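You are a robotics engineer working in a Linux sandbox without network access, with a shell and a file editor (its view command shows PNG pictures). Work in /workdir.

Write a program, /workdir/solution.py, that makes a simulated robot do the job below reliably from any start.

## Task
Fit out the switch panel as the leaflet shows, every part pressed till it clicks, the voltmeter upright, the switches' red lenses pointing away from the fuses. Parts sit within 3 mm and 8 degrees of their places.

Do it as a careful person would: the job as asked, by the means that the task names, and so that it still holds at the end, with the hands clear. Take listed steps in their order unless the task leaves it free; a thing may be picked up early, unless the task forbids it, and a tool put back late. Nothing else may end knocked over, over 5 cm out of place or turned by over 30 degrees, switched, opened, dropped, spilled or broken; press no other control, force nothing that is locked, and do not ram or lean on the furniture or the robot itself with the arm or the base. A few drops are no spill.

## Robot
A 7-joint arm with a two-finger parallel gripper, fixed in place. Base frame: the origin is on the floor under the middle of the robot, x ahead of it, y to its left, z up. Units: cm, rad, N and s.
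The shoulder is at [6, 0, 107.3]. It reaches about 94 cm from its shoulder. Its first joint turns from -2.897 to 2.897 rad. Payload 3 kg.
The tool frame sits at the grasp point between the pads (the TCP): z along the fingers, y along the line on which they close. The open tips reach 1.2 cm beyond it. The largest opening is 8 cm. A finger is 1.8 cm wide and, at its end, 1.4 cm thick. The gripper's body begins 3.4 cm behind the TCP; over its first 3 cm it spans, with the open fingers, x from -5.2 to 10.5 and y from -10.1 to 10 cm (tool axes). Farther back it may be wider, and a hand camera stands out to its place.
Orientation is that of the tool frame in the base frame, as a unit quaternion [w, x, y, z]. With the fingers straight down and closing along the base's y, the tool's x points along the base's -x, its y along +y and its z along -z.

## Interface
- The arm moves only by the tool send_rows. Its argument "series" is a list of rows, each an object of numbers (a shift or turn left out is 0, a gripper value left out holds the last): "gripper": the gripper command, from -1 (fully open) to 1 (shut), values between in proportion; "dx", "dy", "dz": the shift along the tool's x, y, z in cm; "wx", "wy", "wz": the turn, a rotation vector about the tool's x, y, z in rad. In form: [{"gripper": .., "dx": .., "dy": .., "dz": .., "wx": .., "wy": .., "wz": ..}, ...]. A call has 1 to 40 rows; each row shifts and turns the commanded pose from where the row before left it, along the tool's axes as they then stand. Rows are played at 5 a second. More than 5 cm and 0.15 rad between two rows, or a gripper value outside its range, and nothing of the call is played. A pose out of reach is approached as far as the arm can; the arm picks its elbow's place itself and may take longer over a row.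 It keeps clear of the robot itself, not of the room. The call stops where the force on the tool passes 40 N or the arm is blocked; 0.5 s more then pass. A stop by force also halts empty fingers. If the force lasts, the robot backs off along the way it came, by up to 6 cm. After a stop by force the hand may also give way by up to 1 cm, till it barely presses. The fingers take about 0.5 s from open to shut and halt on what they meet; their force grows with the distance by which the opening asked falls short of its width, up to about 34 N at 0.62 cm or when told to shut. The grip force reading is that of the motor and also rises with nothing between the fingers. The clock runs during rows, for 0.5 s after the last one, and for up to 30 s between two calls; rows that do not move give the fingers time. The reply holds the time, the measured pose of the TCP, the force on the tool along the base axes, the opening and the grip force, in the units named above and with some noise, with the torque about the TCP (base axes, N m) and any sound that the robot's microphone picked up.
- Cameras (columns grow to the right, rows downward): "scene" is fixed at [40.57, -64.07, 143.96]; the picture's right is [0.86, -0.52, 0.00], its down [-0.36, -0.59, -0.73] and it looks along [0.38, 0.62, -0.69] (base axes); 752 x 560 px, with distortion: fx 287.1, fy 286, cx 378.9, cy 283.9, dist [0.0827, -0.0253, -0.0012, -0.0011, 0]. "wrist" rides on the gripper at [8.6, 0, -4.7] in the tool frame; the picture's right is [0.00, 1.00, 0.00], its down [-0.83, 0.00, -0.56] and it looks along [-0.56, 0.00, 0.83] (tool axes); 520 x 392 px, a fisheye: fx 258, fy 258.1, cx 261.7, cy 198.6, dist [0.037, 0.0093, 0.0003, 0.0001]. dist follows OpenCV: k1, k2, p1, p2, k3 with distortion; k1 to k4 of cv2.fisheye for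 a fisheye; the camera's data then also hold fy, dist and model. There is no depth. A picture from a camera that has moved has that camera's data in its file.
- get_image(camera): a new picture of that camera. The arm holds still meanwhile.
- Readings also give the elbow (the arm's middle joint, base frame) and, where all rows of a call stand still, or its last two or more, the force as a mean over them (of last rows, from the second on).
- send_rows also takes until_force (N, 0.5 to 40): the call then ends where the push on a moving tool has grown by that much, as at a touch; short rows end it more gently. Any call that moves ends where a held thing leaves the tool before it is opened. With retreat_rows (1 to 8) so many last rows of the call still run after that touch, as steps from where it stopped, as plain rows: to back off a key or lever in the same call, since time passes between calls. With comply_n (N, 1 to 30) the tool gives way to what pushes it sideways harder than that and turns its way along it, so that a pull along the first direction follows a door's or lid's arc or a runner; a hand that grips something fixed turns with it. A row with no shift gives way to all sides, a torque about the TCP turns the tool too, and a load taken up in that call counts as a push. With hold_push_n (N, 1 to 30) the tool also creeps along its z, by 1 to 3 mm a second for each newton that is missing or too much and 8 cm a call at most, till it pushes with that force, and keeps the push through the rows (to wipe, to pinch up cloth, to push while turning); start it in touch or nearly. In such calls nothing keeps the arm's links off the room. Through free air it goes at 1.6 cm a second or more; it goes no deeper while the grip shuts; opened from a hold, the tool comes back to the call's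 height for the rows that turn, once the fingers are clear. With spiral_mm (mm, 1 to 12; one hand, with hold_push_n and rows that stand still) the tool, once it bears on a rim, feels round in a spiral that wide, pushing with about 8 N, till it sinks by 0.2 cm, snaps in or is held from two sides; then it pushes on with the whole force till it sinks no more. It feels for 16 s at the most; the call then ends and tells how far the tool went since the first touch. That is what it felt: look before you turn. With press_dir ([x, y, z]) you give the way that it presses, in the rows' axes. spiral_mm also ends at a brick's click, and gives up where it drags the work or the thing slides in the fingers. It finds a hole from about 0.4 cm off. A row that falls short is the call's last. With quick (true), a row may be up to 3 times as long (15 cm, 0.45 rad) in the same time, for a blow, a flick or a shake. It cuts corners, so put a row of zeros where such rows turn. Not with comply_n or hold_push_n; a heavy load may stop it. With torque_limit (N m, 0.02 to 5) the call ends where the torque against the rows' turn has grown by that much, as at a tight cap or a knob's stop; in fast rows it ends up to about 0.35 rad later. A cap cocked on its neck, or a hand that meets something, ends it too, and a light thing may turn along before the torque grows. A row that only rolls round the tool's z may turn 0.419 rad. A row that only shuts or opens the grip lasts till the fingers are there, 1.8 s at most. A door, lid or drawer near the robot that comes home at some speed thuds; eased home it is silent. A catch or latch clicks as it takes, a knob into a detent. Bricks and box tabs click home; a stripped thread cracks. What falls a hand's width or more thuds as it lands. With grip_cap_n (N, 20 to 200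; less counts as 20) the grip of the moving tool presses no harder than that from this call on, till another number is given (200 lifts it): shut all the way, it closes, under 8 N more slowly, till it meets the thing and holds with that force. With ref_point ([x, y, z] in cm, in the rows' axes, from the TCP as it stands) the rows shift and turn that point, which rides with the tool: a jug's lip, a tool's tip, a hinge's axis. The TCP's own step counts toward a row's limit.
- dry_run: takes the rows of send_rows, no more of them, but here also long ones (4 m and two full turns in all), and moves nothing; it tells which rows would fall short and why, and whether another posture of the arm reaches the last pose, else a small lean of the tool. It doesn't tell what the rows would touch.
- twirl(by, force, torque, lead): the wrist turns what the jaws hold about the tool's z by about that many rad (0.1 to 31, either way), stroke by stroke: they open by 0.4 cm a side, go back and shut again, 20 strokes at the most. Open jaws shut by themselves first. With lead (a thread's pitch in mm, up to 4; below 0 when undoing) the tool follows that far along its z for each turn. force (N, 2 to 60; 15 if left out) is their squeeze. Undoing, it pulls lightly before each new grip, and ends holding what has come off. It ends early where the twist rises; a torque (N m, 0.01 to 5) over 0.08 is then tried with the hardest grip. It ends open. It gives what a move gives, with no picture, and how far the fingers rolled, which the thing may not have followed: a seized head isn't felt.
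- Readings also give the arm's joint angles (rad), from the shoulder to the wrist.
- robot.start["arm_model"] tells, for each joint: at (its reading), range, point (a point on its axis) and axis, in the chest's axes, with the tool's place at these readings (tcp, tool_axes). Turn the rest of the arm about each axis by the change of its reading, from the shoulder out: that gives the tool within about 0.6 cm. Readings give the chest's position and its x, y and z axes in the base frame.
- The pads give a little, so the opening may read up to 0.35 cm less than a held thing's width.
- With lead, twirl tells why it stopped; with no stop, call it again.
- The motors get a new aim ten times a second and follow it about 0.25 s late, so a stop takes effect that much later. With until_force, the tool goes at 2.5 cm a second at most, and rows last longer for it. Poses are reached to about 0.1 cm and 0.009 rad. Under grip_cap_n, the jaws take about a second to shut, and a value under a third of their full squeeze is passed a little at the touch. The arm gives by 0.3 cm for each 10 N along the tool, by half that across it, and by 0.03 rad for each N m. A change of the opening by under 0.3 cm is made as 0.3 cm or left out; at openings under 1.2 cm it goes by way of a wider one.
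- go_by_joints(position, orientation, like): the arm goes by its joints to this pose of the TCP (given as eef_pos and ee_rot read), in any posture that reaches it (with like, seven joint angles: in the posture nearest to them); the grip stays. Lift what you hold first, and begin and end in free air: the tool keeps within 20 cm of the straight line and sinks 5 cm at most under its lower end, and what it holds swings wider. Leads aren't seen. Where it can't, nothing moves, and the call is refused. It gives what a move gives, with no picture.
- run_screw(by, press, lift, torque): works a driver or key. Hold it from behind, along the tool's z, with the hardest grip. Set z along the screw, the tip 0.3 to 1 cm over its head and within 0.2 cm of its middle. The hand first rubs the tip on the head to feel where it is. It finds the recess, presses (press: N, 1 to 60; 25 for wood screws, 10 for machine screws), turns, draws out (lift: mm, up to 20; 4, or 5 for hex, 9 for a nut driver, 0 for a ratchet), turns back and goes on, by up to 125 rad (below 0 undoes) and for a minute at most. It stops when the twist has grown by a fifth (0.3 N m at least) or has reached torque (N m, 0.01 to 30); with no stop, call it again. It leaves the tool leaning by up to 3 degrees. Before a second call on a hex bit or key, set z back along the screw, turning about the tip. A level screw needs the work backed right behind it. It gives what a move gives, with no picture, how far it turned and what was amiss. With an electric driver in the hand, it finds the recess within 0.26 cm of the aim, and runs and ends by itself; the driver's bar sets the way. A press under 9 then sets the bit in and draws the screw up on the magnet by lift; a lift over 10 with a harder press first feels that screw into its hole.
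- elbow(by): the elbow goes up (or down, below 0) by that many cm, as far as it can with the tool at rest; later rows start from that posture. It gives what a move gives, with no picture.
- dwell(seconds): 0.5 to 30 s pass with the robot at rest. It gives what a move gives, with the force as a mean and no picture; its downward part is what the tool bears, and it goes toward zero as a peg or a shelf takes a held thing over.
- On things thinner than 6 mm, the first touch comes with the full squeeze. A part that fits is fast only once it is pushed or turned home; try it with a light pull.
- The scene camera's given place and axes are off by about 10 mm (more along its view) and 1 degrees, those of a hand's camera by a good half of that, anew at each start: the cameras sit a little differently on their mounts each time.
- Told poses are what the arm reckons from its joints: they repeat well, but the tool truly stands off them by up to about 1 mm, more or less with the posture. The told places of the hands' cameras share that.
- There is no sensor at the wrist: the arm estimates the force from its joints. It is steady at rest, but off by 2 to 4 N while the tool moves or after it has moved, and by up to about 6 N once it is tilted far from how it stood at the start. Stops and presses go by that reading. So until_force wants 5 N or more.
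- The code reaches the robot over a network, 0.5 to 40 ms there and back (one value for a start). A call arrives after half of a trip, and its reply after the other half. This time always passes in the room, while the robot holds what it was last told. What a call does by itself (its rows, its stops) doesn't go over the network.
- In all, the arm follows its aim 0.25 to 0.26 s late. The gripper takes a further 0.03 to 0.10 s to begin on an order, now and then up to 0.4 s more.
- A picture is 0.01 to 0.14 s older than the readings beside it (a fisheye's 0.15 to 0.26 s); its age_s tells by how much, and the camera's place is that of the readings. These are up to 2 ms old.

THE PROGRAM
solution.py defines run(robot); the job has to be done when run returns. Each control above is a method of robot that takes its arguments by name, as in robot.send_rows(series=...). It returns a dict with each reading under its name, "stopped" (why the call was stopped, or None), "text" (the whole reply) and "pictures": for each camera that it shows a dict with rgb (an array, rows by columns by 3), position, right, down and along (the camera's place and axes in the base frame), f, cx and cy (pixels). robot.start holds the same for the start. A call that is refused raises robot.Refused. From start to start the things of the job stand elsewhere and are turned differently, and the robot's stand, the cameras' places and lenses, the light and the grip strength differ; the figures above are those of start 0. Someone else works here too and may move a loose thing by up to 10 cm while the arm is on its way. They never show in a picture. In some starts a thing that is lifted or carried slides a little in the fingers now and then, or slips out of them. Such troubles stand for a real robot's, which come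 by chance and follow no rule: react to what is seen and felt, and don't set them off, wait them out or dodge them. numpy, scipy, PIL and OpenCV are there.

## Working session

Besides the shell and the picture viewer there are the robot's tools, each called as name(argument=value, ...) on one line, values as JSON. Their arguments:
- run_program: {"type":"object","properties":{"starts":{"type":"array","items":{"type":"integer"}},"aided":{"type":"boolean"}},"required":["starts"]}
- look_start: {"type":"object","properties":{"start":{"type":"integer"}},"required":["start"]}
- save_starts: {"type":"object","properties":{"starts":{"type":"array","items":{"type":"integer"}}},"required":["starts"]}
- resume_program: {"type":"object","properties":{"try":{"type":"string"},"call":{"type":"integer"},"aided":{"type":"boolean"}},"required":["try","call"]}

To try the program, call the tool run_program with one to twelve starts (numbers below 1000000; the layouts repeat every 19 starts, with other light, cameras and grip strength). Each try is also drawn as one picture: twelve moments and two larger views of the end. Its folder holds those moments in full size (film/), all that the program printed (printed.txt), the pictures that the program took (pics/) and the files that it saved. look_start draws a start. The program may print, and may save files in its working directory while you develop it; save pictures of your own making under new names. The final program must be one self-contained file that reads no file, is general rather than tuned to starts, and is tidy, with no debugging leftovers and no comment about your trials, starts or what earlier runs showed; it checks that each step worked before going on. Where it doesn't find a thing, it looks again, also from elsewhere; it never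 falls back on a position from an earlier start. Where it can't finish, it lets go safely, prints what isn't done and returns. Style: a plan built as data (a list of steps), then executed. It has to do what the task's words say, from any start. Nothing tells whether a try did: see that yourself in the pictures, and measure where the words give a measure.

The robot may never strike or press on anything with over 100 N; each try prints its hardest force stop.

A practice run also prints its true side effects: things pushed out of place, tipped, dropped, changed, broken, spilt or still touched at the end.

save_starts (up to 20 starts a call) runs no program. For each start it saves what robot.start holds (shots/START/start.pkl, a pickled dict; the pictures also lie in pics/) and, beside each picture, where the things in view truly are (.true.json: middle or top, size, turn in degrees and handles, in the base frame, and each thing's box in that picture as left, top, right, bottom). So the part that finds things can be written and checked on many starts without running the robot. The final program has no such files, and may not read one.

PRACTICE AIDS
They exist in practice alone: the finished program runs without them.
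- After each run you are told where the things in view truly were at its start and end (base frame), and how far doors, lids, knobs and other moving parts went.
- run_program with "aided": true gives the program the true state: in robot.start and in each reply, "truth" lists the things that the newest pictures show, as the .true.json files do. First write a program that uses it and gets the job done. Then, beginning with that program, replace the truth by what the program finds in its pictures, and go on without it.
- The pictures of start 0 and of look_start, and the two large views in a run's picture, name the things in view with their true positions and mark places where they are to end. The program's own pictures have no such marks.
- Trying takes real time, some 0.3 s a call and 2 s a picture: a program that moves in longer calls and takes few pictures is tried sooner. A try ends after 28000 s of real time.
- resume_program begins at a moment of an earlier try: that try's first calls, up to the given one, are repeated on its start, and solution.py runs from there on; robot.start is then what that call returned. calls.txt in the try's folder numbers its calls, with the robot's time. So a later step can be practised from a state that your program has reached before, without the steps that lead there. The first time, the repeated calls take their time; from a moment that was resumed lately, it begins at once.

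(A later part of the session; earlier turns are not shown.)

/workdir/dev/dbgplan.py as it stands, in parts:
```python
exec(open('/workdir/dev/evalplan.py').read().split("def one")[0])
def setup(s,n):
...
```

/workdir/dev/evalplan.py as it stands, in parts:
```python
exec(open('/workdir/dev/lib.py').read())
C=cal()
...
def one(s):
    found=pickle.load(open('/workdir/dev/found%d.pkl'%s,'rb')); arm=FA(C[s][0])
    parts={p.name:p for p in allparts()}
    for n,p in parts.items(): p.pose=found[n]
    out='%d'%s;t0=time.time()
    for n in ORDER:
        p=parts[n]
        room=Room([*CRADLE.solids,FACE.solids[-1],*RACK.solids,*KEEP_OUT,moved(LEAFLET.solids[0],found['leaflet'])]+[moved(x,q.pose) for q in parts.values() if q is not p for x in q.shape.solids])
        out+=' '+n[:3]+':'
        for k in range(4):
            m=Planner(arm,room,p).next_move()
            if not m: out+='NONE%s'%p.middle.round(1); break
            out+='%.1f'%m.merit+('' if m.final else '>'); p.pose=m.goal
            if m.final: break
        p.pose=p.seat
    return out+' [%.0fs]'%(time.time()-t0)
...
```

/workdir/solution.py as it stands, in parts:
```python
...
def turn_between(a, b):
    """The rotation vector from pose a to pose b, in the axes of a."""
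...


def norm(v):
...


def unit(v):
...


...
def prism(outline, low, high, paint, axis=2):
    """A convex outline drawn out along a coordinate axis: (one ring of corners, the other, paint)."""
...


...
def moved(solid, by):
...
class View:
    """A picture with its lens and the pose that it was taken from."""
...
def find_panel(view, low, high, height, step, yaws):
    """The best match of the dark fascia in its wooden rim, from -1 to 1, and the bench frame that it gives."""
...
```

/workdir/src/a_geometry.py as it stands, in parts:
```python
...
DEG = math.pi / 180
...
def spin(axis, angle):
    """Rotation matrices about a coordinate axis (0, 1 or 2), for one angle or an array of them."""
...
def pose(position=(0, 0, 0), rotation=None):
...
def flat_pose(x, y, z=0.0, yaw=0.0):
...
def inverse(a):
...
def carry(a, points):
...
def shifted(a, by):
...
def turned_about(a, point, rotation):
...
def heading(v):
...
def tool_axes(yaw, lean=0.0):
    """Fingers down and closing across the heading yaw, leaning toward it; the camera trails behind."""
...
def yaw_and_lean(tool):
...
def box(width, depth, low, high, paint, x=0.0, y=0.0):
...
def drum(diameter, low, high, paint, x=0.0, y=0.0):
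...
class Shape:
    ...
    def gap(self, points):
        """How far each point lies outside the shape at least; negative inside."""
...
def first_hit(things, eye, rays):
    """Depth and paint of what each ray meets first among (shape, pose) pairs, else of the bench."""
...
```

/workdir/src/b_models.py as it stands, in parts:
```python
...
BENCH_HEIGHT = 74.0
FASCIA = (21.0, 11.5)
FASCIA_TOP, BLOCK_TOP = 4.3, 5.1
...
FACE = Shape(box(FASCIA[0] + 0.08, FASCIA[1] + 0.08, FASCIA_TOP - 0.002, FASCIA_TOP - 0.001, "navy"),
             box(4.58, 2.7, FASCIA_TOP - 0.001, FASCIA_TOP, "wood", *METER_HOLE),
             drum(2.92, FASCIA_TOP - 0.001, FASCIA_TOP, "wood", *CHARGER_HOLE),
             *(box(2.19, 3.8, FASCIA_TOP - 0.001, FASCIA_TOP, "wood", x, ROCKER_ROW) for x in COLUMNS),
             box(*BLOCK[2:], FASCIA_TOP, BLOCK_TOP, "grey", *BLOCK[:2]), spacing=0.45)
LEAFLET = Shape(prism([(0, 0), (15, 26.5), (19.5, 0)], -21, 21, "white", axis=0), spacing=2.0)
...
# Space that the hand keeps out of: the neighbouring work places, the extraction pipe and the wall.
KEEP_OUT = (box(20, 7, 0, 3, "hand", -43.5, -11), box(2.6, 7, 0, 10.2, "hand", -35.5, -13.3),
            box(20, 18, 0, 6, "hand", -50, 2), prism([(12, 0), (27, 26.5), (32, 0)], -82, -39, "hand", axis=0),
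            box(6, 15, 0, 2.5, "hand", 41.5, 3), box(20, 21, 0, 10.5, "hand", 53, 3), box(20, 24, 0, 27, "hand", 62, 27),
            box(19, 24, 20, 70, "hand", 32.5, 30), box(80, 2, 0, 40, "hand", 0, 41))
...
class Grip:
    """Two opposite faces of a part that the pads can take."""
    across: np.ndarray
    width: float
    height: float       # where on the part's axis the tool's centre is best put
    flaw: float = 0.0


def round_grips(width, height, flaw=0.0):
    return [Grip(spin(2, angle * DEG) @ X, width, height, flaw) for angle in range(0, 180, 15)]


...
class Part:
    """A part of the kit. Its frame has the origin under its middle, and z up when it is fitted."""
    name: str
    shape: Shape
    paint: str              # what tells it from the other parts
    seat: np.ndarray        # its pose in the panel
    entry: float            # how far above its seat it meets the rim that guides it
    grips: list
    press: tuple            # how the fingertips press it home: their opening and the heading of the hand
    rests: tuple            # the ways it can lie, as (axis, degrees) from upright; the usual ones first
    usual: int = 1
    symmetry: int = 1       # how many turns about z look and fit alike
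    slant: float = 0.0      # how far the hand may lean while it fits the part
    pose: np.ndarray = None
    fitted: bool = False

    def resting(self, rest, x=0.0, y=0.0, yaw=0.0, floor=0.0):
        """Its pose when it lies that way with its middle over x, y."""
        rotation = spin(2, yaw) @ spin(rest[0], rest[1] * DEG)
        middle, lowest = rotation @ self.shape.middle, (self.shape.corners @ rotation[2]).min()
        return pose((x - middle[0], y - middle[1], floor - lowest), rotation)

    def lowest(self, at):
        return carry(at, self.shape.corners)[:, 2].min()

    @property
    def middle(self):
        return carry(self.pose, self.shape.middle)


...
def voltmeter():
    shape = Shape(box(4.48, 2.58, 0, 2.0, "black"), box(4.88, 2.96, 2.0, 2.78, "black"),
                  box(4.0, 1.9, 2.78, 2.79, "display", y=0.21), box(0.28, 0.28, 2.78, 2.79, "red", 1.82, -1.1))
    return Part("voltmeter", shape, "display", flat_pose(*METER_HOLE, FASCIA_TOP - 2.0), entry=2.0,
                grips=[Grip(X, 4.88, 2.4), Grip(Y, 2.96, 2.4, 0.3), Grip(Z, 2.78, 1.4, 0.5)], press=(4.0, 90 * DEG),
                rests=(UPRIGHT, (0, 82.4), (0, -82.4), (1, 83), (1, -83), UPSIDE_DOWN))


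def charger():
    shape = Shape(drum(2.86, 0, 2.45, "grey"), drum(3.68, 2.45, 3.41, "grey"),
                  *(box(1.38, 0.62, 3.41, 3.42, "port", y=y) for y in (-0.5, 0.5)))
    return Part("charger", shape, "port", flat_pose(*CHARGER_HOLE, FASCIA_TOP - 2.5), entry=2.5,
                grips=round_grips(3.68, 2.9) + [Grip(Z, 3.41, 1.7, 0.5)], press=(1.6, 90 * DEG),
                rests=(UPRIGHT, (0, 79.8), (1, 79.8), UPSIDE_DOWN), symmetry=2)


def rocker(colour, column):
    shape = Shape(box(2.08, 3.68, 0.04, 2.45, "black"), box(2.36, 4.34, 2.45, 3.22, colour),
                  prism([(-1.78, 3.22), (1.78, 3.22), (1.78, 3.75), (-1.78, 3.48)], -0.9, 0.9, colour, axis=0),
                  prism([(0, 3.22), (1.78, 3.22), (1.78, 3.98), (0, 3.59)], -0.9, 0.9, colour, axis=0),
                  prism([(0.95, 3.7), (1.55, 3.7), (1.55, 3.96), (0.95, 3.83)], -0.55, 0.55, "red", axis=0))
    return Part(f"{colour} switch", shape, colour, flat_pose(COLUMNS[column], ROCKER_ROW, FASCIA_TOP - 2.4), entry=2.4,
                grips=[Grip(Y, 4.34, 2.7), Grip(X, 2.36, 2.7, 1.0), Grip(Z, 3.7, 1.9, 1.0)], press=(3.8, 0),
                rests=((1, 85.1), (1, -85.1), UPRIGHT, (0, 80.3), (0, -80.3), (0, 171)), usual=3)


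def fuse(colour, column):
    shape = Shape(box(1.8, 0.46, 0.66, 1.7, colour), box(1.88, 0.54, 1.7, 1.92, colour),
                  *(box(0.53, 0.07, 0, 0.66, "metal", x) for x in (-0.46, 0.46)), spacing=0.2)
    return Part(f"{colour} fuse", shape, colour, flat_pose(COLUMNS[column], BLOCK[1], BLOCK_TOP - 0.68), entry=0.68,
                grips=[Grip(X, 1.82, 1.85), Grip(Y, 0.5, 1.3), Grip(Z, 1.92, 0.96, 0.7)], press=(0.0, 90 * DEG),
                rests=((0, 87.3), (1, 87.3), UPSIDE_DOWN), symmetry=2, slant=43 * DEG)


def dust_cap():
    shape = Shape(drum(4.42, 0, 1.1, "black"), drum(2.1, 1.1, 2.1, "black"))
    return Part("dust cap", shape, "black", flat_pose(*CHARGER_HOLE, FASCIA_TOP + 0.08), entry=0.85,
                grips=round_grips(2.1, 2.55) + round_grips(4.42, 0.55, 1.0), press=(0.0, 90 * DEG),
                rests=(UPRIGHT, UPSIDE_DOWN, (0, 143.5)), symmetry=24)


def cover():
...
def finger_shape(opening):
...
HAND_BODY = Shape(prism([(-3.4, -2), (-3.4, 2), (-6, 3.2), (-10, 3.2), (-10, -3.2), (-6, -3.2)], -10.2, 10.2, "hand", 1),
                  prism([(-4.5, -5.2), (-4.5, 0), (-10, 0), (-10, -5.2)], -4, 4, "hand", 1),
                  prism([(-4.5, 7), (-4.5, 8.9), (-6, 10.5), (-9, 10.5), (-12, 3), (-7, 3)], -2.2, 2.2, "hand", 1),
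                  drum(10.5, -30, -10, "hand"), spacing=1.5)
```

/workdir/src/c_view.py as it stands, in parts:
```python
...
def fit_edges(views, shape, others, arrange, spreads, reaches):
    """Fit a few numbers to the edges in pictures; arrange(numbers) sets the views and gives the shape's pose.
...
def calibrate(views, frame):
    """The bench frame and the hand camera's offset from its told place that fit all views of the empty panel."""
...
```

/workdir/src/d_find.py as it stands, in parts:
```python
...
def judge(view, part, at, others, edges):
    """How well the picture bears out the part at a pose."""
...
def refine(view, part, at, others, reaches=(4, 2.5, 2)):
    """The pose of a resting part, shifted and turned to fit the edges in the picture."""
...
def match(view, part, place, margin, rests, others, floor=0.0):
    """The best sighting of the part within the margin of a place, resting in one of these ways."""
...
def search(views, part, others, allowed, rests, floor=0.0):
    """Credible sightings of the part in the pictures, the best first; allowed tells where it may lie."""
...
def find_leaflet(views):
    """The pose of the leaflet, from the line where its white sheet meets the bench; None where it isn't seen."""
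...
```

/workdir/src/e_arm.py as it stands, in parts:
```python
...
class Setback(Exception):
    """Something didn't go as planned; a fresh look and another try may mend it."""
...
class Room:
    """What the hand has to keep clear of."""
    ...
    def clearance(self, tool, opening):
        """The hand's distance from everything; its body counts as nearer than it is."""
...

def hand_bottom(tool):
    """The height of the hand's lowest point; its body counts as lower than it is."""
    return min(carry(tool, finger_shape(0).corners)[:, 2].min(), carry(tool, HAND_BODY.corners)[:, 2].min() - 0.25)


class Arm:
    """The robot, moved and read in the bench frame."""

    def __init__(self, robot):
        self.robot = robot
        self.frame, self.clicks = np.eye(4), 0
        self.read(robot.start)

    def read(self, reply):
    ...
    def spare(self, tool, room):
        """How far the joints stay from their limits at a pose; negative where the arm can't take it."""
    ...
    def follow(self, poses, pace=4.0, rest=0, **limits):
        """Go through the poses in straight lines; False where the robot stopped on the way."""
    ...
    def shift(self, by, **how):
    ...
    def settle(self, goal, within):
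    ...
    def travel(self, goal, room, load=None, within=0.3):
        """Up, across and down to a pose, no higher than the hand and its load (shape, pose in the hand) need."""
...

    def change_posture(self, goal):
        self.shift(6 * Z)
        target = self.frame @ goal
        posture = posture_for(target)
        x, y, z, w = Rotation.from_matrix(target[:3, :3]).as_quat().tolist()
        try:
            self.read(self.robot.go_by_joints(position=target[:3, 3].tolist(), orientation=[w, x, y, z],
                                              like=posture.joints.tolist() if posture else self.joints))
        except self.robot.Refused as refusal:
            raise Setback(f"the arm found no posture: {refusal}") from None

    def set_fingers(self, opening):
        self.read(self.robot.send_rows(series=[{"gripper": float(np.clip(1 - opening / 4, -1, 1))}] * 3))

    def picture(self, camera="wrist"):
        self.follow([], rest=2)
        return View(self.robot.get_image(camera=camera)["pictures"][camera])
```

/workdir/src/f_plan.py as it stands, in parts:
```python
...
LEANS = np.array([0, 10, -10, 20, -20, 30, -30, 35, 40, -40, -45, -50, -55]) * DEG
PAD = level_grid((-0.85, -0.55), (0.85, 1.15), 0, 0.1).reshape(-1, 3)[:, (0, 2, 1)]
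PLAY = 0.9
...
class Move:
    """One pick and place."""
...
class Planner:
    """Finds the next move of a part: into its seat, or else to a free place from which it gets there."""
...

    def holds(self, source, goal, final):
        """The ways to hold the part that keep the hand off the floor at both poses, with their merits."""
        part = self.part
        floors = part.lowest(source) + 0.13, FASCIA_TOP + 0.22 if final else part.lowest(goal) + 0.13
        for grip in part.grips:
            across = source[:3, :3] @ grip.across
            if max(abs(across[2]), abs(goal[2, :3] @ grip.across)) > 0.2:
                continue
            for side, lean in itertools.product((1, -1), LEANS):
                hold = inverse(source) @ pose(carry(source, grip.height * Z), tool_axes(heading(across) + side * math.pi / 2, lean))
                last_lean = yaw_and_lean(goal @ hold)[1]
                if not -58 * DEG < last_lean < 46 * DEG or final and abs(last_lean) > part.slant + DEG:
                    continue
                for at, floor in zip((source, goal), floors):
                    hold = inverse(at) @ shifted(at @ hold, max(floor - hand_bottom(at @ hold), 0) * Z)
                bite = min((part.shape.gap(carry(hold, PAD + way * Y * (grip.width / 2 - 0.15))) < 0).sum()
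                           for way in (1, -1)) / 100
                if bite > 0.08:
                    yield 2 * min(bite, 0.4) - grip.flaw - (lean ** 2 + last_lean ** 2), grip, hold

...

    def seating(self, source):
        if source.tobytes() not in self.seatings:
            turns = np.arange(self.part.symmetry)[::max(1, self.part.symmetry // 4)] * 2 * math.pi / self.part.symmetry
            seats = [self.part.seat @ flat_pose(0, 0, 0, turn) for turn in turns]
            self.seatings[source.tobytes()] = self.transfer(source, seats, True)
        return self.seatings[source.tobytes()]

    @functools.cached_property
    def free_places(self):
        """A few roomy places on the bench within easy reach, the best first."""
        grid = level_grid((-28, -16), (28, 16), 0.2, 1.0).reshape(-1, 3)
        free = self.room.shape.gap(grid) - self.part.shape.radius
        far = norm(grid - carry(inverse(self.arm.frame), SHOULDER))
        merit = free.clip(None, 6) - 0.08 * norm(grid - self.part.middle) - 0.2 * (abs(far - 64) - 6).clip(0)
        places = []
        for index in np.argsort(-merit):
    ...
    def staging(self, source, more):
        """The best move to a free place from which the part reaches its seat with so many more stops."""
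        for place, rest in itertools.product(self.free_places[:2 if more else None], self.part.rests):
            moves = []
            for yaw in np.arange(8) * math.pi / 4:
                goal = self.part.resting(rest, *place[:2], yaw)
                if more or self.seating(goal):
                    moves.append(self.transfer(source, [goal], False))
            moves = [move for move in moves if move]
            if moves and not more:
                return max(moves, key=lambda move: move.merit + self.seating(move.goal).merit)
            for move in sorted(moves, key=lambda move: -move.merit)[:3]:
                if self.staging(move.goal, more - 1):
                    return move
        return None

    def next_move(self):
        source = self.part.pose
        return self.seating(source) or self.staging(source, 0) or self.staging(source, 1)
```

```bash
cd /workdir; python - <<'E'
import re
s=open('src/b_models.py').read()
s=s.replace('''    height: float       # where on the part's axis the tool's centre is best put
    flaw: float = 0.0
''','''    centre: np.ndarray      # where the tool's centre is best put
    flaw: float = 0.0
    rough: bool = False     # the part may turn as the fingers close
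''')
s=re.sub(r"Grip\(([XYZ]), ([\d.]+), ([\d.]+)",r"Grip(\1, \2, \3 * Z",s)
s=s.replace("width, height, flaw) for angle","width, height * Z, flaw) for angle")
s=s.replace('''    slant: float = 0.0      # how far the hand may lean while it fits the part
''','''    slant: float = 0.0      # how far the hand may lean while it fits the part
    short: float = 0.0      # how far above its seat the hand has to let go of it
''').replace("slant=43 * DEG)","slant=43 * DEG, short=0.4)")
s=s.replace('''KEEP_OUT = (box(20, 7, 0, 3, "hand", -43.5, -11), box(2.6, 7, 0, 10.2, "hand", -35.5, -13.3),
            box(20, 18, 0, 6, "hand", -50, 2), prism''','''KEEP_OUT = (box(16, 4.8, 0, 3.2, "hand", -41, -11), box(2.4, 6.6, 0, 10.2, "hand", -35.5, -13.3),
            drum(3.8, 0, 5.3, "hand", -42), box(16, 18, 0, 6, "hand", -54, 2), prism''')
open('src/b_models.py','w').write(s)
s=open('src/e_arm.py').read()
a=s.index("def hand_bottom"); b=s.index("class Arm:")
s=s[:a]+'''def headroom(tool, floor=0.0):
    """How far the hand can sink till its fingers meet a floor or its body nears the bench."""
    return min(carry(tool, finger_shape(0).corners)[:, 2].min() - floor, carry(tool, HAND_BODY.corners)[:, 2].min() - 0.25)


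'''+s[b:]
s=s.replace("hand_bottom(tool)","headroom(tool)")
open('src/e_arm.py','w').write(s)
s=open('src/f_plan.py').read()
a=s.index("    def holds("); b=s.index("    @functools.cached_property")
s=s[:a]+'''    def holds(self, grips, source, goal, final):
        """The ways to hold the part that keep the hand off the floor at both poses, with their merits."""
        part = self.part
        floors = part.lowest(source), FASCIA_TOP + 0.1 if final else part.lowest(goal)
        for grip in grips:
            across = source[:3, :3] @ grip.across
            if max(abs(across[2]), abs(goal[2, :3] @ grip.across)) > 0.2:
                continue
            faces = np.array([1, -1]) * (0 if grip.rough else grip.width / 2 - 0.15)
            for side, lean in itertools.product((-math.pi / 2, math.pi / 2), LEANS):
                hold = inverse(source) @ pose(carry(source, grip.centre), tool_axes(heading(across) + side, lean))
                last_lean = yaw_and_lean(goal @ hold)[1]
                if not -58 * DEG < last_lean < 46 * DEG or final and abs(last_lean) > part.slant + DEG:
                    continue
                for at, floor in zip((source, goal), floors):
                    hold = inverse(at) @ shifted(at @ hold, max(0.13 - headroom(at @ hold, floor), 0) * Z)
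                for rise in (0, 0.5, 0.9):
                    raised = shifted(hold, rise * source[2, :3])
                    bite = min((part.shape.gap(carry(raised, PAD + face * Y)) < 0).sum() for face in faces) / 100
                    if bite < (0.3 if rise else 0.08):
                        break
                    yield 2 * min(bite, 0.4) - grip.flaw - 1.5 * rise - lean ** 2 - last_lean ** 2, grip, raised

    def transfer(self, source, goals, final=False, grips=None):
        """The best move from one pose to any of the goals, or None."""
        best = None
        options = [(*hold, goal) for goal in goals for hold in self.holds(grips or self.part.grips, source, goal, final)]
        for merit, grip, hold, goal in sorted(options, key=lambda option: -option[0]):
            if best and merit + 4 < best.merit + 0.1:
                break
            ease, opening = max((self.ease(source @ hold, grip.width + play) - flaw, grip.width + play)
                                for play, flaw in ((1.4, 0), (PLAY, 0.3), (0.5, 1.0)))
            if ease > -math.inf and self.own.clearance(hold, grip.width + PLAY) > 0.03:
                merit += ease + self.ease(goal @ hold, grip.width + PLAY)
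                if merit > (best.merit if best else -math.inf):
                    best = Move(grip, hold, goal, final, opening, merit)
        return best

    def seating(self, source):
        part, key = self.part, source.tobytes()
        if key not in self.seatings:
            turns = np.arange(0, part.symmetry, max(1, part.symmetry // 4)) * 2 * math.pi / part.symmetry
            self.seatings[key] = self.transfer(source, [part.seat @ flat_pose(0, 0, part.short, turn) for turn in turns], True)
        return self.seatings[key]

'''+s[b:]
s=s.replace("self.transfer(source, [goal], False)","self.transfer(source, [goal])")
a=s.index("    def next_move")
s=s[:a]+'''    def freeing(self, source):
        """A move out of a tight place, with the fingers at any angle to the part and off its middle."""
        part, grips = self.part, []
        middle = carry(source, part.shape.middle)
        for angle, offset in itertools.product(np.arange(12) * math.pi / 12, np.array([0, 0.35, -0.35]) * part.shape.radius):
            axes = spin(2, angle)
            x, y, _ = ((carry(source, part.shape.points) - middle) @ axes).T
            lane = x[abs(y - offset) < 1.0]
            if len(lane) and np.ptp(lane) < 6.5:
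                centre = carry(inverse(source), middle + axes @ ((lane.min() + lane.max()) / 2, offset, 0))
                flaw = np.ptp(lane) / 2 + 3 * abs(offset) / part.shape.radius
                grips.append(Grip(axes[:, 0] @ source[:3, :3], np.ptp(lane), centre, flaw, rough=True))
        if not self.transfer(source, [source], grips=grips):
            return None
        for place in self.free_places:
            goals = [shifted(turned_about(source, middle, spin(2, turn)), (*(place - middle)[:2], -part.lowest(source)))
                     for turn in (0, math.pi / 2, -math.pi / 2)]
            if move := self.transfer(source, goals, grips=grips):
                return move
        return None

    def next_move(self):
        source = self.part.pose
        if move := self.seating(source):
            return move
        reachable = self.transfer(source, [source])
        return reachable and (self.staging(source, 0) or self.staging(source, 1)) or self.freeing(source)
'''
open('src/f_plan.py','w').write(s)
s=open('dev/evalplan.py').read()
s=s.replace("out+='%.1f'%m.merit+","out+='%.1f'%m.merit+'R'*m.grip.rough+")
open('dev/evalplan.py','w').write(s)
E
export OMP_NUM_THREADS=1 OPENBLAS_NUM_THREADS=1; timeout 570 python dev/evalplan.py
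```

```text
0 cha:3.9 vol:4.0 whi:4.8>3.0>4.0 gre:4.3>3.5>4.0 yel:3.4>4.0 blu:4.2>2.3 red:4.5>1.3 ora:3.6>2.3 dus:4.1 fus:4.2 [14s]
1 cha:4.0 vol:4.0 whi:4.8>2.3>4.0 gre:4.7>2.3>4.0 yel:3.9>2.3>4.0 blu:4.3>2.3 red:1.4 ora:2.3 dus:4.3 fus:3.5 [12s]
2 cha:3.6 vol:4.4>4.0 whi:3.7>4.0 gre:3.8>2.2>4.0 yel:3.6>4.0 blu:4.3>2.3 red:2.9>1.5 ora:2.6>2.3 dus:4.3 fus:4.2 [9s]
3 cha:4.1>4.0 vol:3.4 whi:4.6>3.7>4.0 gre:3.9>3.0>4.0 yel:3.3>4.0 blu:3.6R>2.3 red:4.8>2.3 ora:4.6>1.8 dus:4.3 fus:2.1R>4.2 [28s]
4 cha:4.0 vol:4.0 whi:3.1>1.8>4.0 gre:3.6>4.0 yel:4.8>3.0>4.0 blu:4.6>2.1 red:4.0>2.2 ora:2.3 dus:4.3 fus:4.2 [11s]
5 cha:4.0 vol:4.0 whi:4.7>3.4>3.5 gre:3.7>4.0 yel:3.5>4.0 blu:1.4 red:3.9>2.3 ora:4.1>2.3 dus:4.3 fus:4.1 [11s]
6 cha:4.0 vol:4.0 whi:2.9>4.0 gre:3.3>4.0 yel:1.6R>2.4>4.0 blu:4.7>2.3 red:4.3>2.3 ora:2.7>2.3 dus:4.3 fus:4.2 [9s]
7 cha:4.0 vol:4.0 whi:4.0>1.9>4.0 gre:2.9>4.0 yel:3.6>4.0 blu:NONE[-14.1   3.9   0.2] red:3.9>1.8 ora:3.2>1.3 dus:4.3 fus:4.3>4.2 [18s]
8 cha:4.0 vol:2.5>4.0 whi:3.1>4.0 gre:4.6>1.6>4.0 yel:3.9>3.0>4.0 blu:4.6>2.1 red:2.9R>2.3 ora:3.5R>3.9>2.1 dus:4.3 fus:4.2 [16s]
9 cha:4.6>4.0 vol:4.0 whi:4.7>2.6>4.0 gre:3.4>4.0 yel:3.8>3.6>4.0 blu:3.9>1.3 red:3.4>2.3 ora:4.7>2.3 dus:4.3 fus:4.2 [22s]
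10 cha:4.0 vol:4.0 whi:3.7>4.0 gre:3.7>4.0 yel:3.6>3.4>4.0 blu:2.3 red:3.9>2.3 ora:3.2R>4.4>1.6 dus:4.0 fus:4.2 [14s]
11 cha:3.6 vol:4.0 whi:2.5>1.7>4.0 gre:4.4>2.9>4.0 yel:4.8>2.9>4.0 blu:1.2 red:3.8>1.5 ora:3.3>2.3 dus:4.3 fus:4.2 [17s]
12 cha:4.0 vol:4.0 whi:3.9>3.7>4.0 gre:3.5>3.4>4.0 yel:4.8>3.6>4.0 blu:4.7>2.3 red:3.7>2.3 ora:4.8>2.3 dus:4.1 fus:4.3>4.2 [16s]
13 cha:4.0 vol:4.0 whi:3.0>3.5>4.0 gre:2.1R>4.5>3.3>4.0 yel:3.7>4.0 blu:1.2R>4.8>2.1 red:2.1 ora:4.8>1.2 dus:3.8 fus:4.2 [24s]
14 cha:4.0 vol:4.0 whi:3.1>4.0 gre:4.8>3.7>4.0 yel:3.7>4.0 blu:2.1>2.3 red:4.6>2.3 ora:4.8>2.3 dus:4.3 fus:2.2 [5s]
15 cha:4.0 vol:4.0 whi:2.9>4.0 gre:2.2>4.0 yel:3.6>4.0 blu:3.0>1.4 red:3.0R>2.3 ora:4.8>2.3 dus:4.3 fus:2.6>4.2 [11s]
16 cha:4.0 vol:3.8 whi:-2.1R>2.9>4.0 gre:4.7>3.0>4.0 yel:3.3>4.0 blu:4.4>2.3 red:4.3>2.3 ora:4.6>2.1 dus:4.3 fus:4.1>4.2 [37s]
17 cha:3.8 vol:3.2 whi:2.9>4.0 gre:3.6>4.0 yel:4.8>3.7>4.0 blu:2.9>2.3 red:1.9 ora:3.5>2.3 dus:4.3 fus:4.2 [9s]
18 cha:4.0 vol:4.0 whi:1.1>4.0 gre:3.7>4.0 yel:3.1>4.0 blu:2.3 red:4.2>1.7 ora:2.8>2.3 dus:4.3 fus:2.8 [5s]
```

```bash
cd /workdir; python - <<'E'
s=open('src/b_models.py').read()
for a,b in (("press=(4.0, 90 * DEG)","press=(4.0, 90 * DEG, 2.78)"),("press=(1.6, 90 * DEG)","press=(1.6, 90 * DEG, 3.41)"),("press=(3.8, 0)","press=(3.8, 0, 3.22)")):
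    s=s.replace(a,b)
s=s.replace("0.7)], press=(0.0, 90 * DEG)","0.7)], press=(0.0, 90 * DEG, 1.92)").replace("1.0), press=(0.0, 90 * DEG)","1.0), press=(0.0, 90 * DEG, 2.1)").replace("Z)], press=(0.0, 90 * DEG),","Z)], press=(0.0, 90 * DEG, 2.48),")
s=s.replace("# how the fingertips press it home: their opening and the heading of the hand","# for the fingertips to press it home: their opening, the hand's heading, the face's height")
s=s.replace("@functools.cache\ndef finger_shape","FINGERTIP = 1.2\n\n\n@functools.cache\ndef finger_shape")
open('src/b_models.py','w').write(s)
s=open('src/e_arm.py').read()
s=s.replace('''    def change_posture(''','''    def lower(self, height, pace=0.3):
        """Sink to a height or till the hand bears on something; True where it does."""
        unloaded = self.force[2]
        for _ in range(5):
            if self.shift((height - self.tool[2, 3]) * Z, pace=pace, until_force=6):
                return False
            self.follow([], rest=2)
            if self.force[2] > max(unloaded, 0) + 4.5:
                break
        return True

    def push(self, force):
        """Press down step by step, till something clicks or with this force."""
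        clicks = self.clicks
        for _ in range(14):
            if self.clicks > clicks or self.force[2] > force:
                break
            self.shift(-np.clip((force + 1 - self.force[2]) / 25, 0.1, 0.3) * Z, pace=0.3, rest=2)

    def ease_off(self):
        """Take the push off without pulling at what is held."""
        for _ in range(3):
            if self.force[2] > 5:
                self.shift((self.force[2] - 2) / 30 * Z, pace=0.4, rest=2)

    def change_posture(''')
open('src/e_arm.py','w').write(s)
E
cat > src/g_job.py <<'E'


# ---------------------------------------------------------------- the job

WIDE_OPEN = 8.0
CAMERA_TILT = 55.8 * DEG
CALIBRATION_VIEWS = ((90, 45, 19), (0, 62, 20), (90, 90, 19), (180, 62, 20))
SURVEY_PLACES = ((-21, 10), (-21, -11), (0, -11), (21, -11), (21, 10), (0, 11))
ANY_LEAFLET = prism([(8.5, 0), (23.5, 26.5), (40, 0)], -40, 32, "white", axis=0)
PECKS = [(0, 0)] + [radius * spin(2, angle)[:2, 0] for radius, count in ((0.15, 6), (0.3, 10))
                    for angle in np.arange(count) * 2 * math.pi / count]


class Job:
    """What the robot knows of the bench, and the steps of the work."""

    def __init__(self, robot, parts):
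        self.arm, self.parts = Arm(robot), parts
        self.mount = inverse(self.arm.measured) @ View(robot.start["pictures"]["wrist"]).told
        self.offset, self.leaflet = np.eye(4), None
        self.held = None

    # what is known

    def things(self, without=None):
        known = [(part.shape, part.pose) for part in self.parts if part.pose is not None and part is not without]
        return PANEL + known + ([] if self.leaflet is None else [(LEAFLET, self.leaflet)])

    def room(self, without=None):
        solids = [moved(solid, at) for shape, at in self.things(without) if shape is not FACE for solid in shape.solids]
        return Room([*solids, FACE.solids[-1], *KEEP_OUT] + [ANY_LEAFLET] * (self.leaflet is None))

    # looking

    def picture(self):
        view = self.arm.picture("wrist")
        view.pose = inverse(self.arm.frame) @ view.told @ self.offset
        view.hand = [(finger_shape(round(self.arm.opening, 1)), self.arm.tool)]
        return view

    def look_at(self, target, distance, yaw, elevation, part=None):
        """A picture of a place from about this heading and elevation, with a free line of sight to the part."""
        room, others = self.room(), self.things(part)
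        marks = carry(part.pose, part.shape.corners * 0.8 + part.shape.middle * 0.2) if part else np.array([target]) + 5 * Z
        options = []
        for turn, slope, back in itertools.product(np.arange(-180, 180, 20) * DEG, np.arange(45, 96, 10) * DEG, (0, 5, 10)):
            axes = tool_axes(yaw + turn, CAMERA_TILT - slope)
            tool = pose(target - axes @ (self.mount[:3, 3] + (distance + back) * self.mount[:3, 2]), axes)
            eye = carry(tool, self.mount[:3, 3])
            hidden = (first_hit(others, eye, unit(marks - eye))[0] < norm(marks - eye) - 0.2).mean()
            options.append((abs(turn) + 1.5 * abs(slope - elevation) + back / 6 + 8 * hidden, tool))
        for _, tool in sorted(options, key=lambda option: option[0]):
            if headroom(tool) > 4.5 and room.clearance(tool, WIDE_OPEN) > 1.2 and self.arm.spare(tool, room) > 0.15:
                self.arm.travel(tool, room)
                self.arm.set_fingers(WIDE_OPEN)
                return self.picture()
        raise Setback("no free place to look from")

    def look_over(self, x, y, yaw=90 * DEG):
        return self.look_at(np.array([x, y, 0.0]), 28, yaw, 75 * DEG)

    def search_in(self, views, part, rests, floors=(0.0,)):
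        """Set the part's pose from the best sighting in these pictures; False where they don't show it."""
        room, found = self.room(part), []

        def allowed(place):
            return abs(place[0]) < 44 and -22 < place[1] < 38 and room.shape.gap(place[None])[0] > -0.1

        for floor in floors:
            found += search(views, part, self.things(part), lambda place: allowed(place) and (floor == 0 or over_panel(place)),
                            rests, floor)
        if found:
            part.pose = max(found, key=lambda seen: seen.merit).pose
        return bool(found)

    def spot(self, view, part, margin=1.5):
        """The part as the picture shows it near its known place."""
        floor = max(part.lowest(part.pose), 0)
        usual = part.rests[:part.usual]
        upward = [part.resting(rest)[2, :3] @ part.pose[2, :3] for rest in usual]
        return match(view, part, part.middle, margin, usual if max(upward) > 0.98 else part.rests, self.things(part), floor)

    def find(self, part, near=None):
        """Look for a part that isn't where it was thought to be: first near a place, then all over the bench."""
        part.pose = None
        places = [] if near is None else [(*near[:2], yaw) for yaw in (90 * DEG, 30 * DEG)]
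        places += [(x, y, yaw * DEG) for yaw in (90, 140, 40) for x, y in SURVEY_PLACES]
        for x, y, yaw in places:
            if self.search_in([self.look_over(x, y, yaw)], part, part.rests, (0.0, FASCIA_TOP)):
                view = self.look_at(part.middle, 16, yaw, 70 * DEG, part)
                seen = match(view, part, part.middle, 2.0, part.rests, self.things(part), max(part.lowest(part.pose), 0))
                part.pose = seen.pose if seen.credible else None
                if seen.credible:
                    return
        raise Setback(f"the {part.name} is nowhere to be seen")

    # the steps

    def locate_panel(self):
        arm = self.arm
        arm.frame = np.eye(4)
        for swing in (0, 0.4, -0.8):
            arm.follow([pose(rotation=spin(2, swing)) @ arm.tool])
            score, frame = find_panel(arm.picture("scene"), (-30, -95), (100, 95), BENCH_HEIGHT, 0.7, np.arange(0, 360, 6) * DEG)
            if score > 0.38:
                break
        else:
            raise Setback("the panel is nowhere to be seen")
        arm.frame = frame
        score, frame = find_panel(self.look_at(FASCIA_TOP * Z, 28, 90 * DEG, 75 * DEG), (-22, -20), (22, 20), 0, 0.25,
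                                  np.arange(-12, 13, 2) * DEG)
        if score < 0.45:
            raise Setback("the hand's camera doesn't show the panel")
        arm.frame = arm.frame @ frame

    def survey(self):
        views = [self.look_at(FASCIA_TOP * Z, distance, yaw * DEG, slope * DEG) for yaw, slope, distance in CALIBRATION_VIEWS]
        overviews = [self.look_over(x, y) for x, y in SURVEY_PLACES]
        self.arm.frame, self.offset, share = calibrate(views + overviews, self.arm.frame)
        if share < 0.6:
            raise Setback("the pictures of the panel don't agree")
        self.leaflet = find_leaflet(overviews)
        for part in sorted(self.parts, key=lambda part: part.paint == "clear"):
            self.search_in(overviews, part, part.rests[:part.usual])
        for part in self.parts:
            if part.pose is None:
                self.find(part)

    def fit(self, part):
        for _ in range(6):
            if part.pose is None:
                self.find(part)
            move = self.approach(part)
            self.pick(part, move)
            self.bring(part, move)
            if move.final:
                return self.insert(part, move)
            self.put_down(part, move)
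        raise Setback(f"the {part.name} doesn't get any nearer to its seat")

    def withdraw(self):
        self.look_at(FASCIA_TOP * Z, 30, 90 * DEG, 75 * DEG)

    # moving a part

    def approach(self, part):
        """Plan the next move and hover over the part, till a last look finds it where the plan has it."""
        arm = self.arm
        for _ in range(5):
            room = self.room(part)
            planner = Planner(arm, room, part)
            move = planner.next_move()
            if move is None:
                before = part.pose
                self.find(part, part.middle)
                if norm(part.pose[:3, 3] - before[:3, 3]) < 0.05:
                    break
                continue
            grasp, everything = part.pose @ move.hold, self.room()
            hovers = [shifted(grasp, rise * Z) for rise in (4.5, 6, 8, 10)]
            hover = next((tool for tool in hovers if headroom(tool) > 4.4 and everything.clearance(tool, WIDE_OPEN) > 0.8), hovers[-1])
            arm.travel(hover, everything)
            arm.set_fingers(WIDE_OPEN)
            view = self.picture()
            seen = self.spot(view, part)
            if seen.exposed < 0.75:
                view = self.look_at(part.middle, 16, yaw_and_lean(hover)[0], 75 * DEG, part)
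                seen = self.spot(view, part)
            if not seen.credible:
                self.find(part, part.middle)
                continue
            turns = [seen.pose @ flat_pose(0, 0, 0, turn) for turn in np.arange(part.symmetry) * 2 * math.pi / part.symmetry]
            part.pose = min(turns, key=lambda at: norm(turn_between(at, part.pose)))
            if (norm(turn_between(grasp, part.pose @ move.hold)) < 0.2 and norm((part.pose @ move.hold - grasp)[:3, 3]) < 1
                    and planner.ease(part.pose @ move.hold, move.opening) > 0):
                return move
        raise Setback(f"there is no way to take the {part.name}")

    def pick(self, part, move):
        arm, grasp = self.arm, part.pose @ move.hold
        arm.travel(shifted(grasp, max(arm.tool[2, 3] - grasp[2, 3], 4.5) * Z), self.room(), within=1.0)
        arm.set_fingers(move.opening)
        clear = carry(part.pose, part.shape.corners)[:, 2].max() + 0.4 - headroom(grasp)
        free = arm.follow([shifted(grasp, clear * Z)], until_force=10)
        if free:
            arm.settle(shifted(grasp, clear * Z), 0.1)
            free = not arm.lower(grasp[2, 3], pace=0.5)
        if not free and arm.tool[2, 3] > grasp[2, 3] + 0.2:
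            part.pose = None
            raise Setback(f"the fingers met something over the {part.name}")
        if free:
            arm.settle(grasp, 0.07)
        arm.set_fingers(0)
        move.hold = inverse(part.pose) @ arm.tool
        move.hold[:3, 3] -= move.grip.across * (move.grip.across @ (move.hold[:3, 3] - move.grip.centre))
        self.held = part, move
        if arm.opening < 0.25 or abs(arm.opening - move.grip.width) > (2 if move.grip.rough else 0.35):
            raise Setback(f"the fingers closed to {arm.opening:.1f} cm on the {part.name}")

    def bring(self, part, move):
        """Carry the part to over its goal, and see there how it sits in the fingers."""
        arm = self.arm
        hover = shifted(move.goal @ move.hold, (max(part.entry, 2.1) + 0.9 if move.final else 1.5) * Z)
        arm.travel(hover, self.room(part), (part.shape, inverse(move.hold)))
        if arm.opening < 0.25:
            raise Setback(f"the {part.name} slipped out")
        if move.final:
            self.see_hold(part, move)

    def see_hold(self, part, move):
        view, tool = self.picture(), self.arm.tool

        def arrange(numbers):
            return tool @ pose((numbers[0], 0, numbers[1]), spin(1, numbers[2])) @ inverse(move.hold)

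        numbers, share = fit_edges([view], part.shape, self.things(part), arrange, (0.3, 0.3, 0.1), (8, 5, 3, 2, 2))
        trace("hold", part, tool @ inverse(move.hold), arrange(numbers), numbers, share)

    def put_down(self, part, move):
        arm, place = self.arm, move.goal @ move.hold
        arm.lower(place[2, 3] - 0.1)
        self.release(move.grip.width + PLAY)
        part.pose = move.goal

    def release(self, opening):
        self.arm.ease_off()
        self.arm.set_fingers(opening)
        self.held = None
        self.arm.shift(4.5 * Z, pace=1.5)

    def insert(self, part, move):
        arm, seated = self.arm, move.goal @ flat_pose(0, 0, -part.short) @ move.hold
        clicks, rim = arm.clicks, seated[2, 3] + part.entry
        for x, y in PECKS:
            arm.settle(shifted(seated, (x, y, part.entry + 0.35)), 0.04)
            arm.lower(seated[2, 3] - 0.3, pace=0.2)
            trace("peck", x, y, arm.tool[2, 3] - seated[2, 3])
            if arm.tool[2, 3] < rim - 0.3 or part.short:
                break
            arm.shift(0.7 * Z)
        else:
            raise Setback(f"the {part.name} doesn't enter its seat")
        arm.push(14 if part.short else 30)
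        trace("pushed", arm.tool[2, 3] - seated[2, 3], arm.clicks - clicks)
        self.release(move.grip.width + PLAY)
        part.pose = part.seat
        if arm.clicks == clicks:
            self.press(part)
        part.fitted = arm.clicks > clicks
        view = self.picture()
        trace("seated", part, judge(view, part, part.seat, self.things(part), 0), refine(view, part, part.seat, self.things(part)))

    def press(self, part):
        """Press a part that stands in its seat home with the fingertips."""
        arm, room = self.arm, self.room(part)
        opening, yaw, face = part.press
        tools = [part.seat @ pose((face + FINGERTIP) * Z, tool_axes(yaw + turn)) for turn in (0, math.pi)]
        tool = max(tools, key=lambda tool: arm.spare(tool, room))
        arm.set_fingers(opening)
        arm.travel(shifted(tool, (part.entry + 0.8) * Z), self.room(), within=0.1)
        arm.lower(tool[2, 3] - 0.3, pace=0.2)
        trace("touch", arm.tool[2, 3] - tool[2, 3])
        arm.push(30)
        trace("pressed", arm.tool[2, 3] - tool[2, 3])
        arm.shift(6 * Z, pace=1.5)
        arm.set_fingers(WIDE_OPEN)

    def recover(self):
        """After a setback: set down what the hand holds and lift the hand clear."""
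        arm = self.arm
        if self.held:
            part, move = self.held
            if arm.opening > 0.25:
                move.goal, move.final = part.pose, False
                self.bring(part, move)
                self.put_down(part, move)
            else:
                self.release(move.opening)
                part.pose = None
        else:
            arm.shift(4 * Z)


def over_panel(place):
    return abs(place[0]) < FASCIA[0] / 2 + 1.5 and abs(place[1]) < FASCIA[1] / 2 + 1.5


def run(robot):
    parts = [charger(), voltmeter(), rocker("white", 2), rocker("green", 1), rocker("yellow", 0),
             fuse("blue", 2), fuse("red", 1), fuse("orange", 0), dust_cap(), cover()]
    plan = [("find the panel", Job.locate_panel), ("find the parts", Job.survey),
            *((f"fit the {part.name}", Job.fit, part) for part in parts), ("withdraw", Job.withdraw)]
    job = Job(robot, parts)
    for name, step, *arguments in plan:
        for _ in range(3):
            try:
                step(job, *arguments)
                break
            except Setback as setback:
                print(f"{name}: {setback}")
                job.recover()
E
cat > dev/trace.py <<'E'


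# ---- dev tracing
import pickle, time as _time
TRUE_NAME={'voltmeter':'voltmeter','charger':'charger','yellow switch':'yellow rocker','green switch':'green rocker','white switch':'white rocker','orange fuse':'orange blade','red fuse':'red blade','blue fuse':'blue blade','dust cap':'dust cap','fuse cover':'fuse cover'}
np.set_printoptions(precision=2,suppress=True,linewidth=200)
_T={'truth':[],'n':0,'pics':[]}
def _w(*a):
    with open('trace.txt','a') as f: print(*a,file=f)
def _true(part):
    for t in _T['truth'] or []:
        if TRUE_NAME[part.name] in t['name']:
            F=_T['job'].arm.frame
            return carry(inverse(F),t['centre']),t['yaw']-heading(F[:2,0])/DEG,t['tilt']
def _cmp(part,at):
    t=_true(part); m=carry(at,part.shape.middle)
    return f"{m} yaw {heading(at[:2,0])/DEG:.1f}"+(f" true-est {t[0]-m} tyaw {t[1]:.0f} tilt {t[2]}" if t else "")
def trace(tag,*a):
    out=[];part=None
    for x in a:
        if isinstance(x,Part): part=x; out.append(x.name)
        elif isinstance(x,np.ndarray) and x.shape==(4,4): out.append('\n      '+_cmp(part,x))
        elif isinstance(x,Sighting): out.append(f"\n      [sup {x.support:.1f} col {x.colour:.2f} edge {x.edges:.2f} exp {x.exposed:.2f}] "+_cmp(part,x.pose))
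        elif isinstance(x,float): out.append(f"{x:.2f}")
        else: out.append(str(x))
    _w('#',tag,*out)
class _Robot:
    def __init__(s,r): s.r=r; s.start=r.start; s.Refused=r.Refused
    def __getattr__(s,name):
        def call(**k):
            o=getattr(s.r,name)(**k); _T['n']+=1; job=_T.get('job')
            if name=='get_image':
                _T['truth']=o.get('truth')
                _T['pics'].append(dict(call=_T['n'],camera=k['camera'],measured=job.arm.measured,opening=job.arm.opening,frame=job.arm.frame,offset=job.offset,leaflet=job.leaflet,truth=o.get('truth'),poses={p.name:p.pose for p in job.parts},held=job.held and (job.held[0].name,job.held[1].hold)))
                pickle.dump(_T['pics'],open('log.pkl','wb')); _w(f"   {_T['n']} picture {len(_T['pics'])}")
            else:
                F=job.arm.frame
                _w(f"   {_T['n']} t{o['time']:.0f} r{len(k.get('series',[]))} {carry(inverse(F),o['eef_pos'])} F{(np.array(o['contact_force'])@F[:3,:3]).round(1)} w{o['width']:.2f}",o.get('heard') or '',(o['stopped'] or '')[:70])
            return o
        return call
def _wrap(cls,name,after=None):
    f=getattr(cls,name)
    def g(s,*a,**k):
        if not after: _w('>',name,*[x.name for x in a if isinstance(x,Part)])
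        r=f(s,*a,**k)
        if after: after(s,r,*a)
        return r
    setattr(cls,name,g)
for _n in ('find','approach','pick','bring','put_down','insert','press','recover','survey','withdraw'):
    if hasattr(Job,_n): _wrap(Job,_n)
_wrap(Job,'__init__',lambda s,r,*a:_T.update(job=s))
_wrap(Job,'spot',lambda s,r,v,p,*a:trace('spot',p,r))
_wrap(Job,'search_in',lambda s,r,v,p,*a:trace('search',p,p.pose if r else None))
_wrap(Planner,'next_move',lambda s,m:trace('plan',s.part,m and f"{'final' if m.final else 'stage'} w{m.grip.width:.2f} o{m.opening:.2f} rough {m.grip.rough} merit {m.merit:.1f} pick {np.array(yaw_and_lean(s.part.pose@m.hold))/DEG} place {np.array(yaw_and_lean(m.goal@m.hold))/DEG} at {m.goal[:3,3]} hold {m.hold[:3,3]}"))
_run=run
def run(robot):
    t=_time.process_time(); _run(_Robot(robot)); job=_T['job']
    print('unfitted',[p.name for p in job.parts if not p.fitted],'calls',_T['n'],'cpu %.0f'%(_time.process_time()-t))
E
cat > dev/build.sh <<'E'
cd /workdir; cat src/[a-z]_*.py dev/trace.py > solution.py; python -c "import solution"
E
python - <<'E'
s=open('/workdir/src/e_arm.py').read()
s=s.replace('''    def set_fingers(self, opening):
        self.read(self.robot.send_rows(series=[{"gripper": float(np.clip(1 - opening / 4, -1, 1))}] * 3))''','''    def set_fingers(self, opening):
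        if abs(opening - self.opening) > 0.1:
            self.read(self.robot.send_rows(series=[{"gripper": float(np.clip(1 - opening / 4, -1, 1))}] * 3))''')
s=s.replace('def picture(self, camera="wrist")','def picture(self, camera)')
open('/workdir/src/e_arm.py','w').write(s)
E
sh dev/build.sh
```

```text
(no output)
```

run_program(starts=[1], aided=true)

```text
start 1: the program ran to its end; ended at 2017 s after 1807 calls; force stops 0; side effects: none; picture: runs/017_start1/film.png
truly, at the start (base frame, cm): battery voltmeter middle [29.6, 34.7, 75.4], turned 74.0 degrees; round charger middle [56.1, 48.0, 75.7], turned -14.0 degrees; yellow rocker switch middle [73.0, 19.9, 75.2], turned -106.0 degrees; green rocker switch middle [81.9, 21.4, 75.2], turned -144.0 degrees; white rocker switch middle [66.7, 3.2, 75.2], turned -65.0 degrees; orange blade fuse middle [49.0, 48.7, 74.3], turned -101.0 degrees; red blade fuse middle [43.3, 49.8, 74.3], turned -114.0 degrees; blue blade fuse middle [68.5, 37.7, 74.3], turned 144.0 degrees; clear fuse cover middle [56.2, 14.1, 75.2], turned -41.0 degrees; black dust cap middle [34.9, 46.1, 75.0], turned 25.0 degrees; switch panel fascia middle [56.6, 31.1, 78.2], turned -45.0 degrees
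truly, at the end (base frame, cm): battery voltmeter middle [54.0, 37.5, 77.7], turned -45.0 degrees; round charger middle [50.3, 33.9, 77.5], turned -43.0 degrees; yellow rocker switch middle [57.7, 33.4, 77.9], turned -45.0 degrees; green rocker switch middle [60.5, 30.5, 77.9], turned -45.0 degrees; white rocker switch middle [63.4, 27.7, 77.9], turned -45.0 degrees; orange blade fuse middle [53.6, 29.3, 79.5], turned 135.0 degrees; red blade fuse middle [58.7, 28.8, 79.2], turned 135.0 degrees; blue blade fuse middle [59.3, 23.6, 79.4], turned 135.0 degrees; clear fuse cover middle [56.4, 26.4, 79.6], turned -45.0 degrees; black dust cap middle [35.2, 45.9, 75.0], turned 28.0 degrees; switch panel fascia middle [56.6, 31.1, 78.2], turned -45.0 degrees; leaflet middle [74.7, 52.9, 87.3], turned -38.0 degrees; swivel spout middle [22.1, 46.8, 79.3], turned -45.0 degrees
fit the yellow switch: the fingers closed to 0.0 cm on the yellow switch
fit the red fuse: the arm found no posture: it found no way there; nothing moved
fit the red fuse: the arm found no posture: it found no way there; nothing moved
fit the dust cap: the dust cap doesn't enter its seat
fit the dust cap: the dust cap doesn't enter its seat
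fit the dust cap: the dust cap doesn't enter its seat
unfitted ['red fuse', 'dust cap'] calls 1805 cpu 70
```

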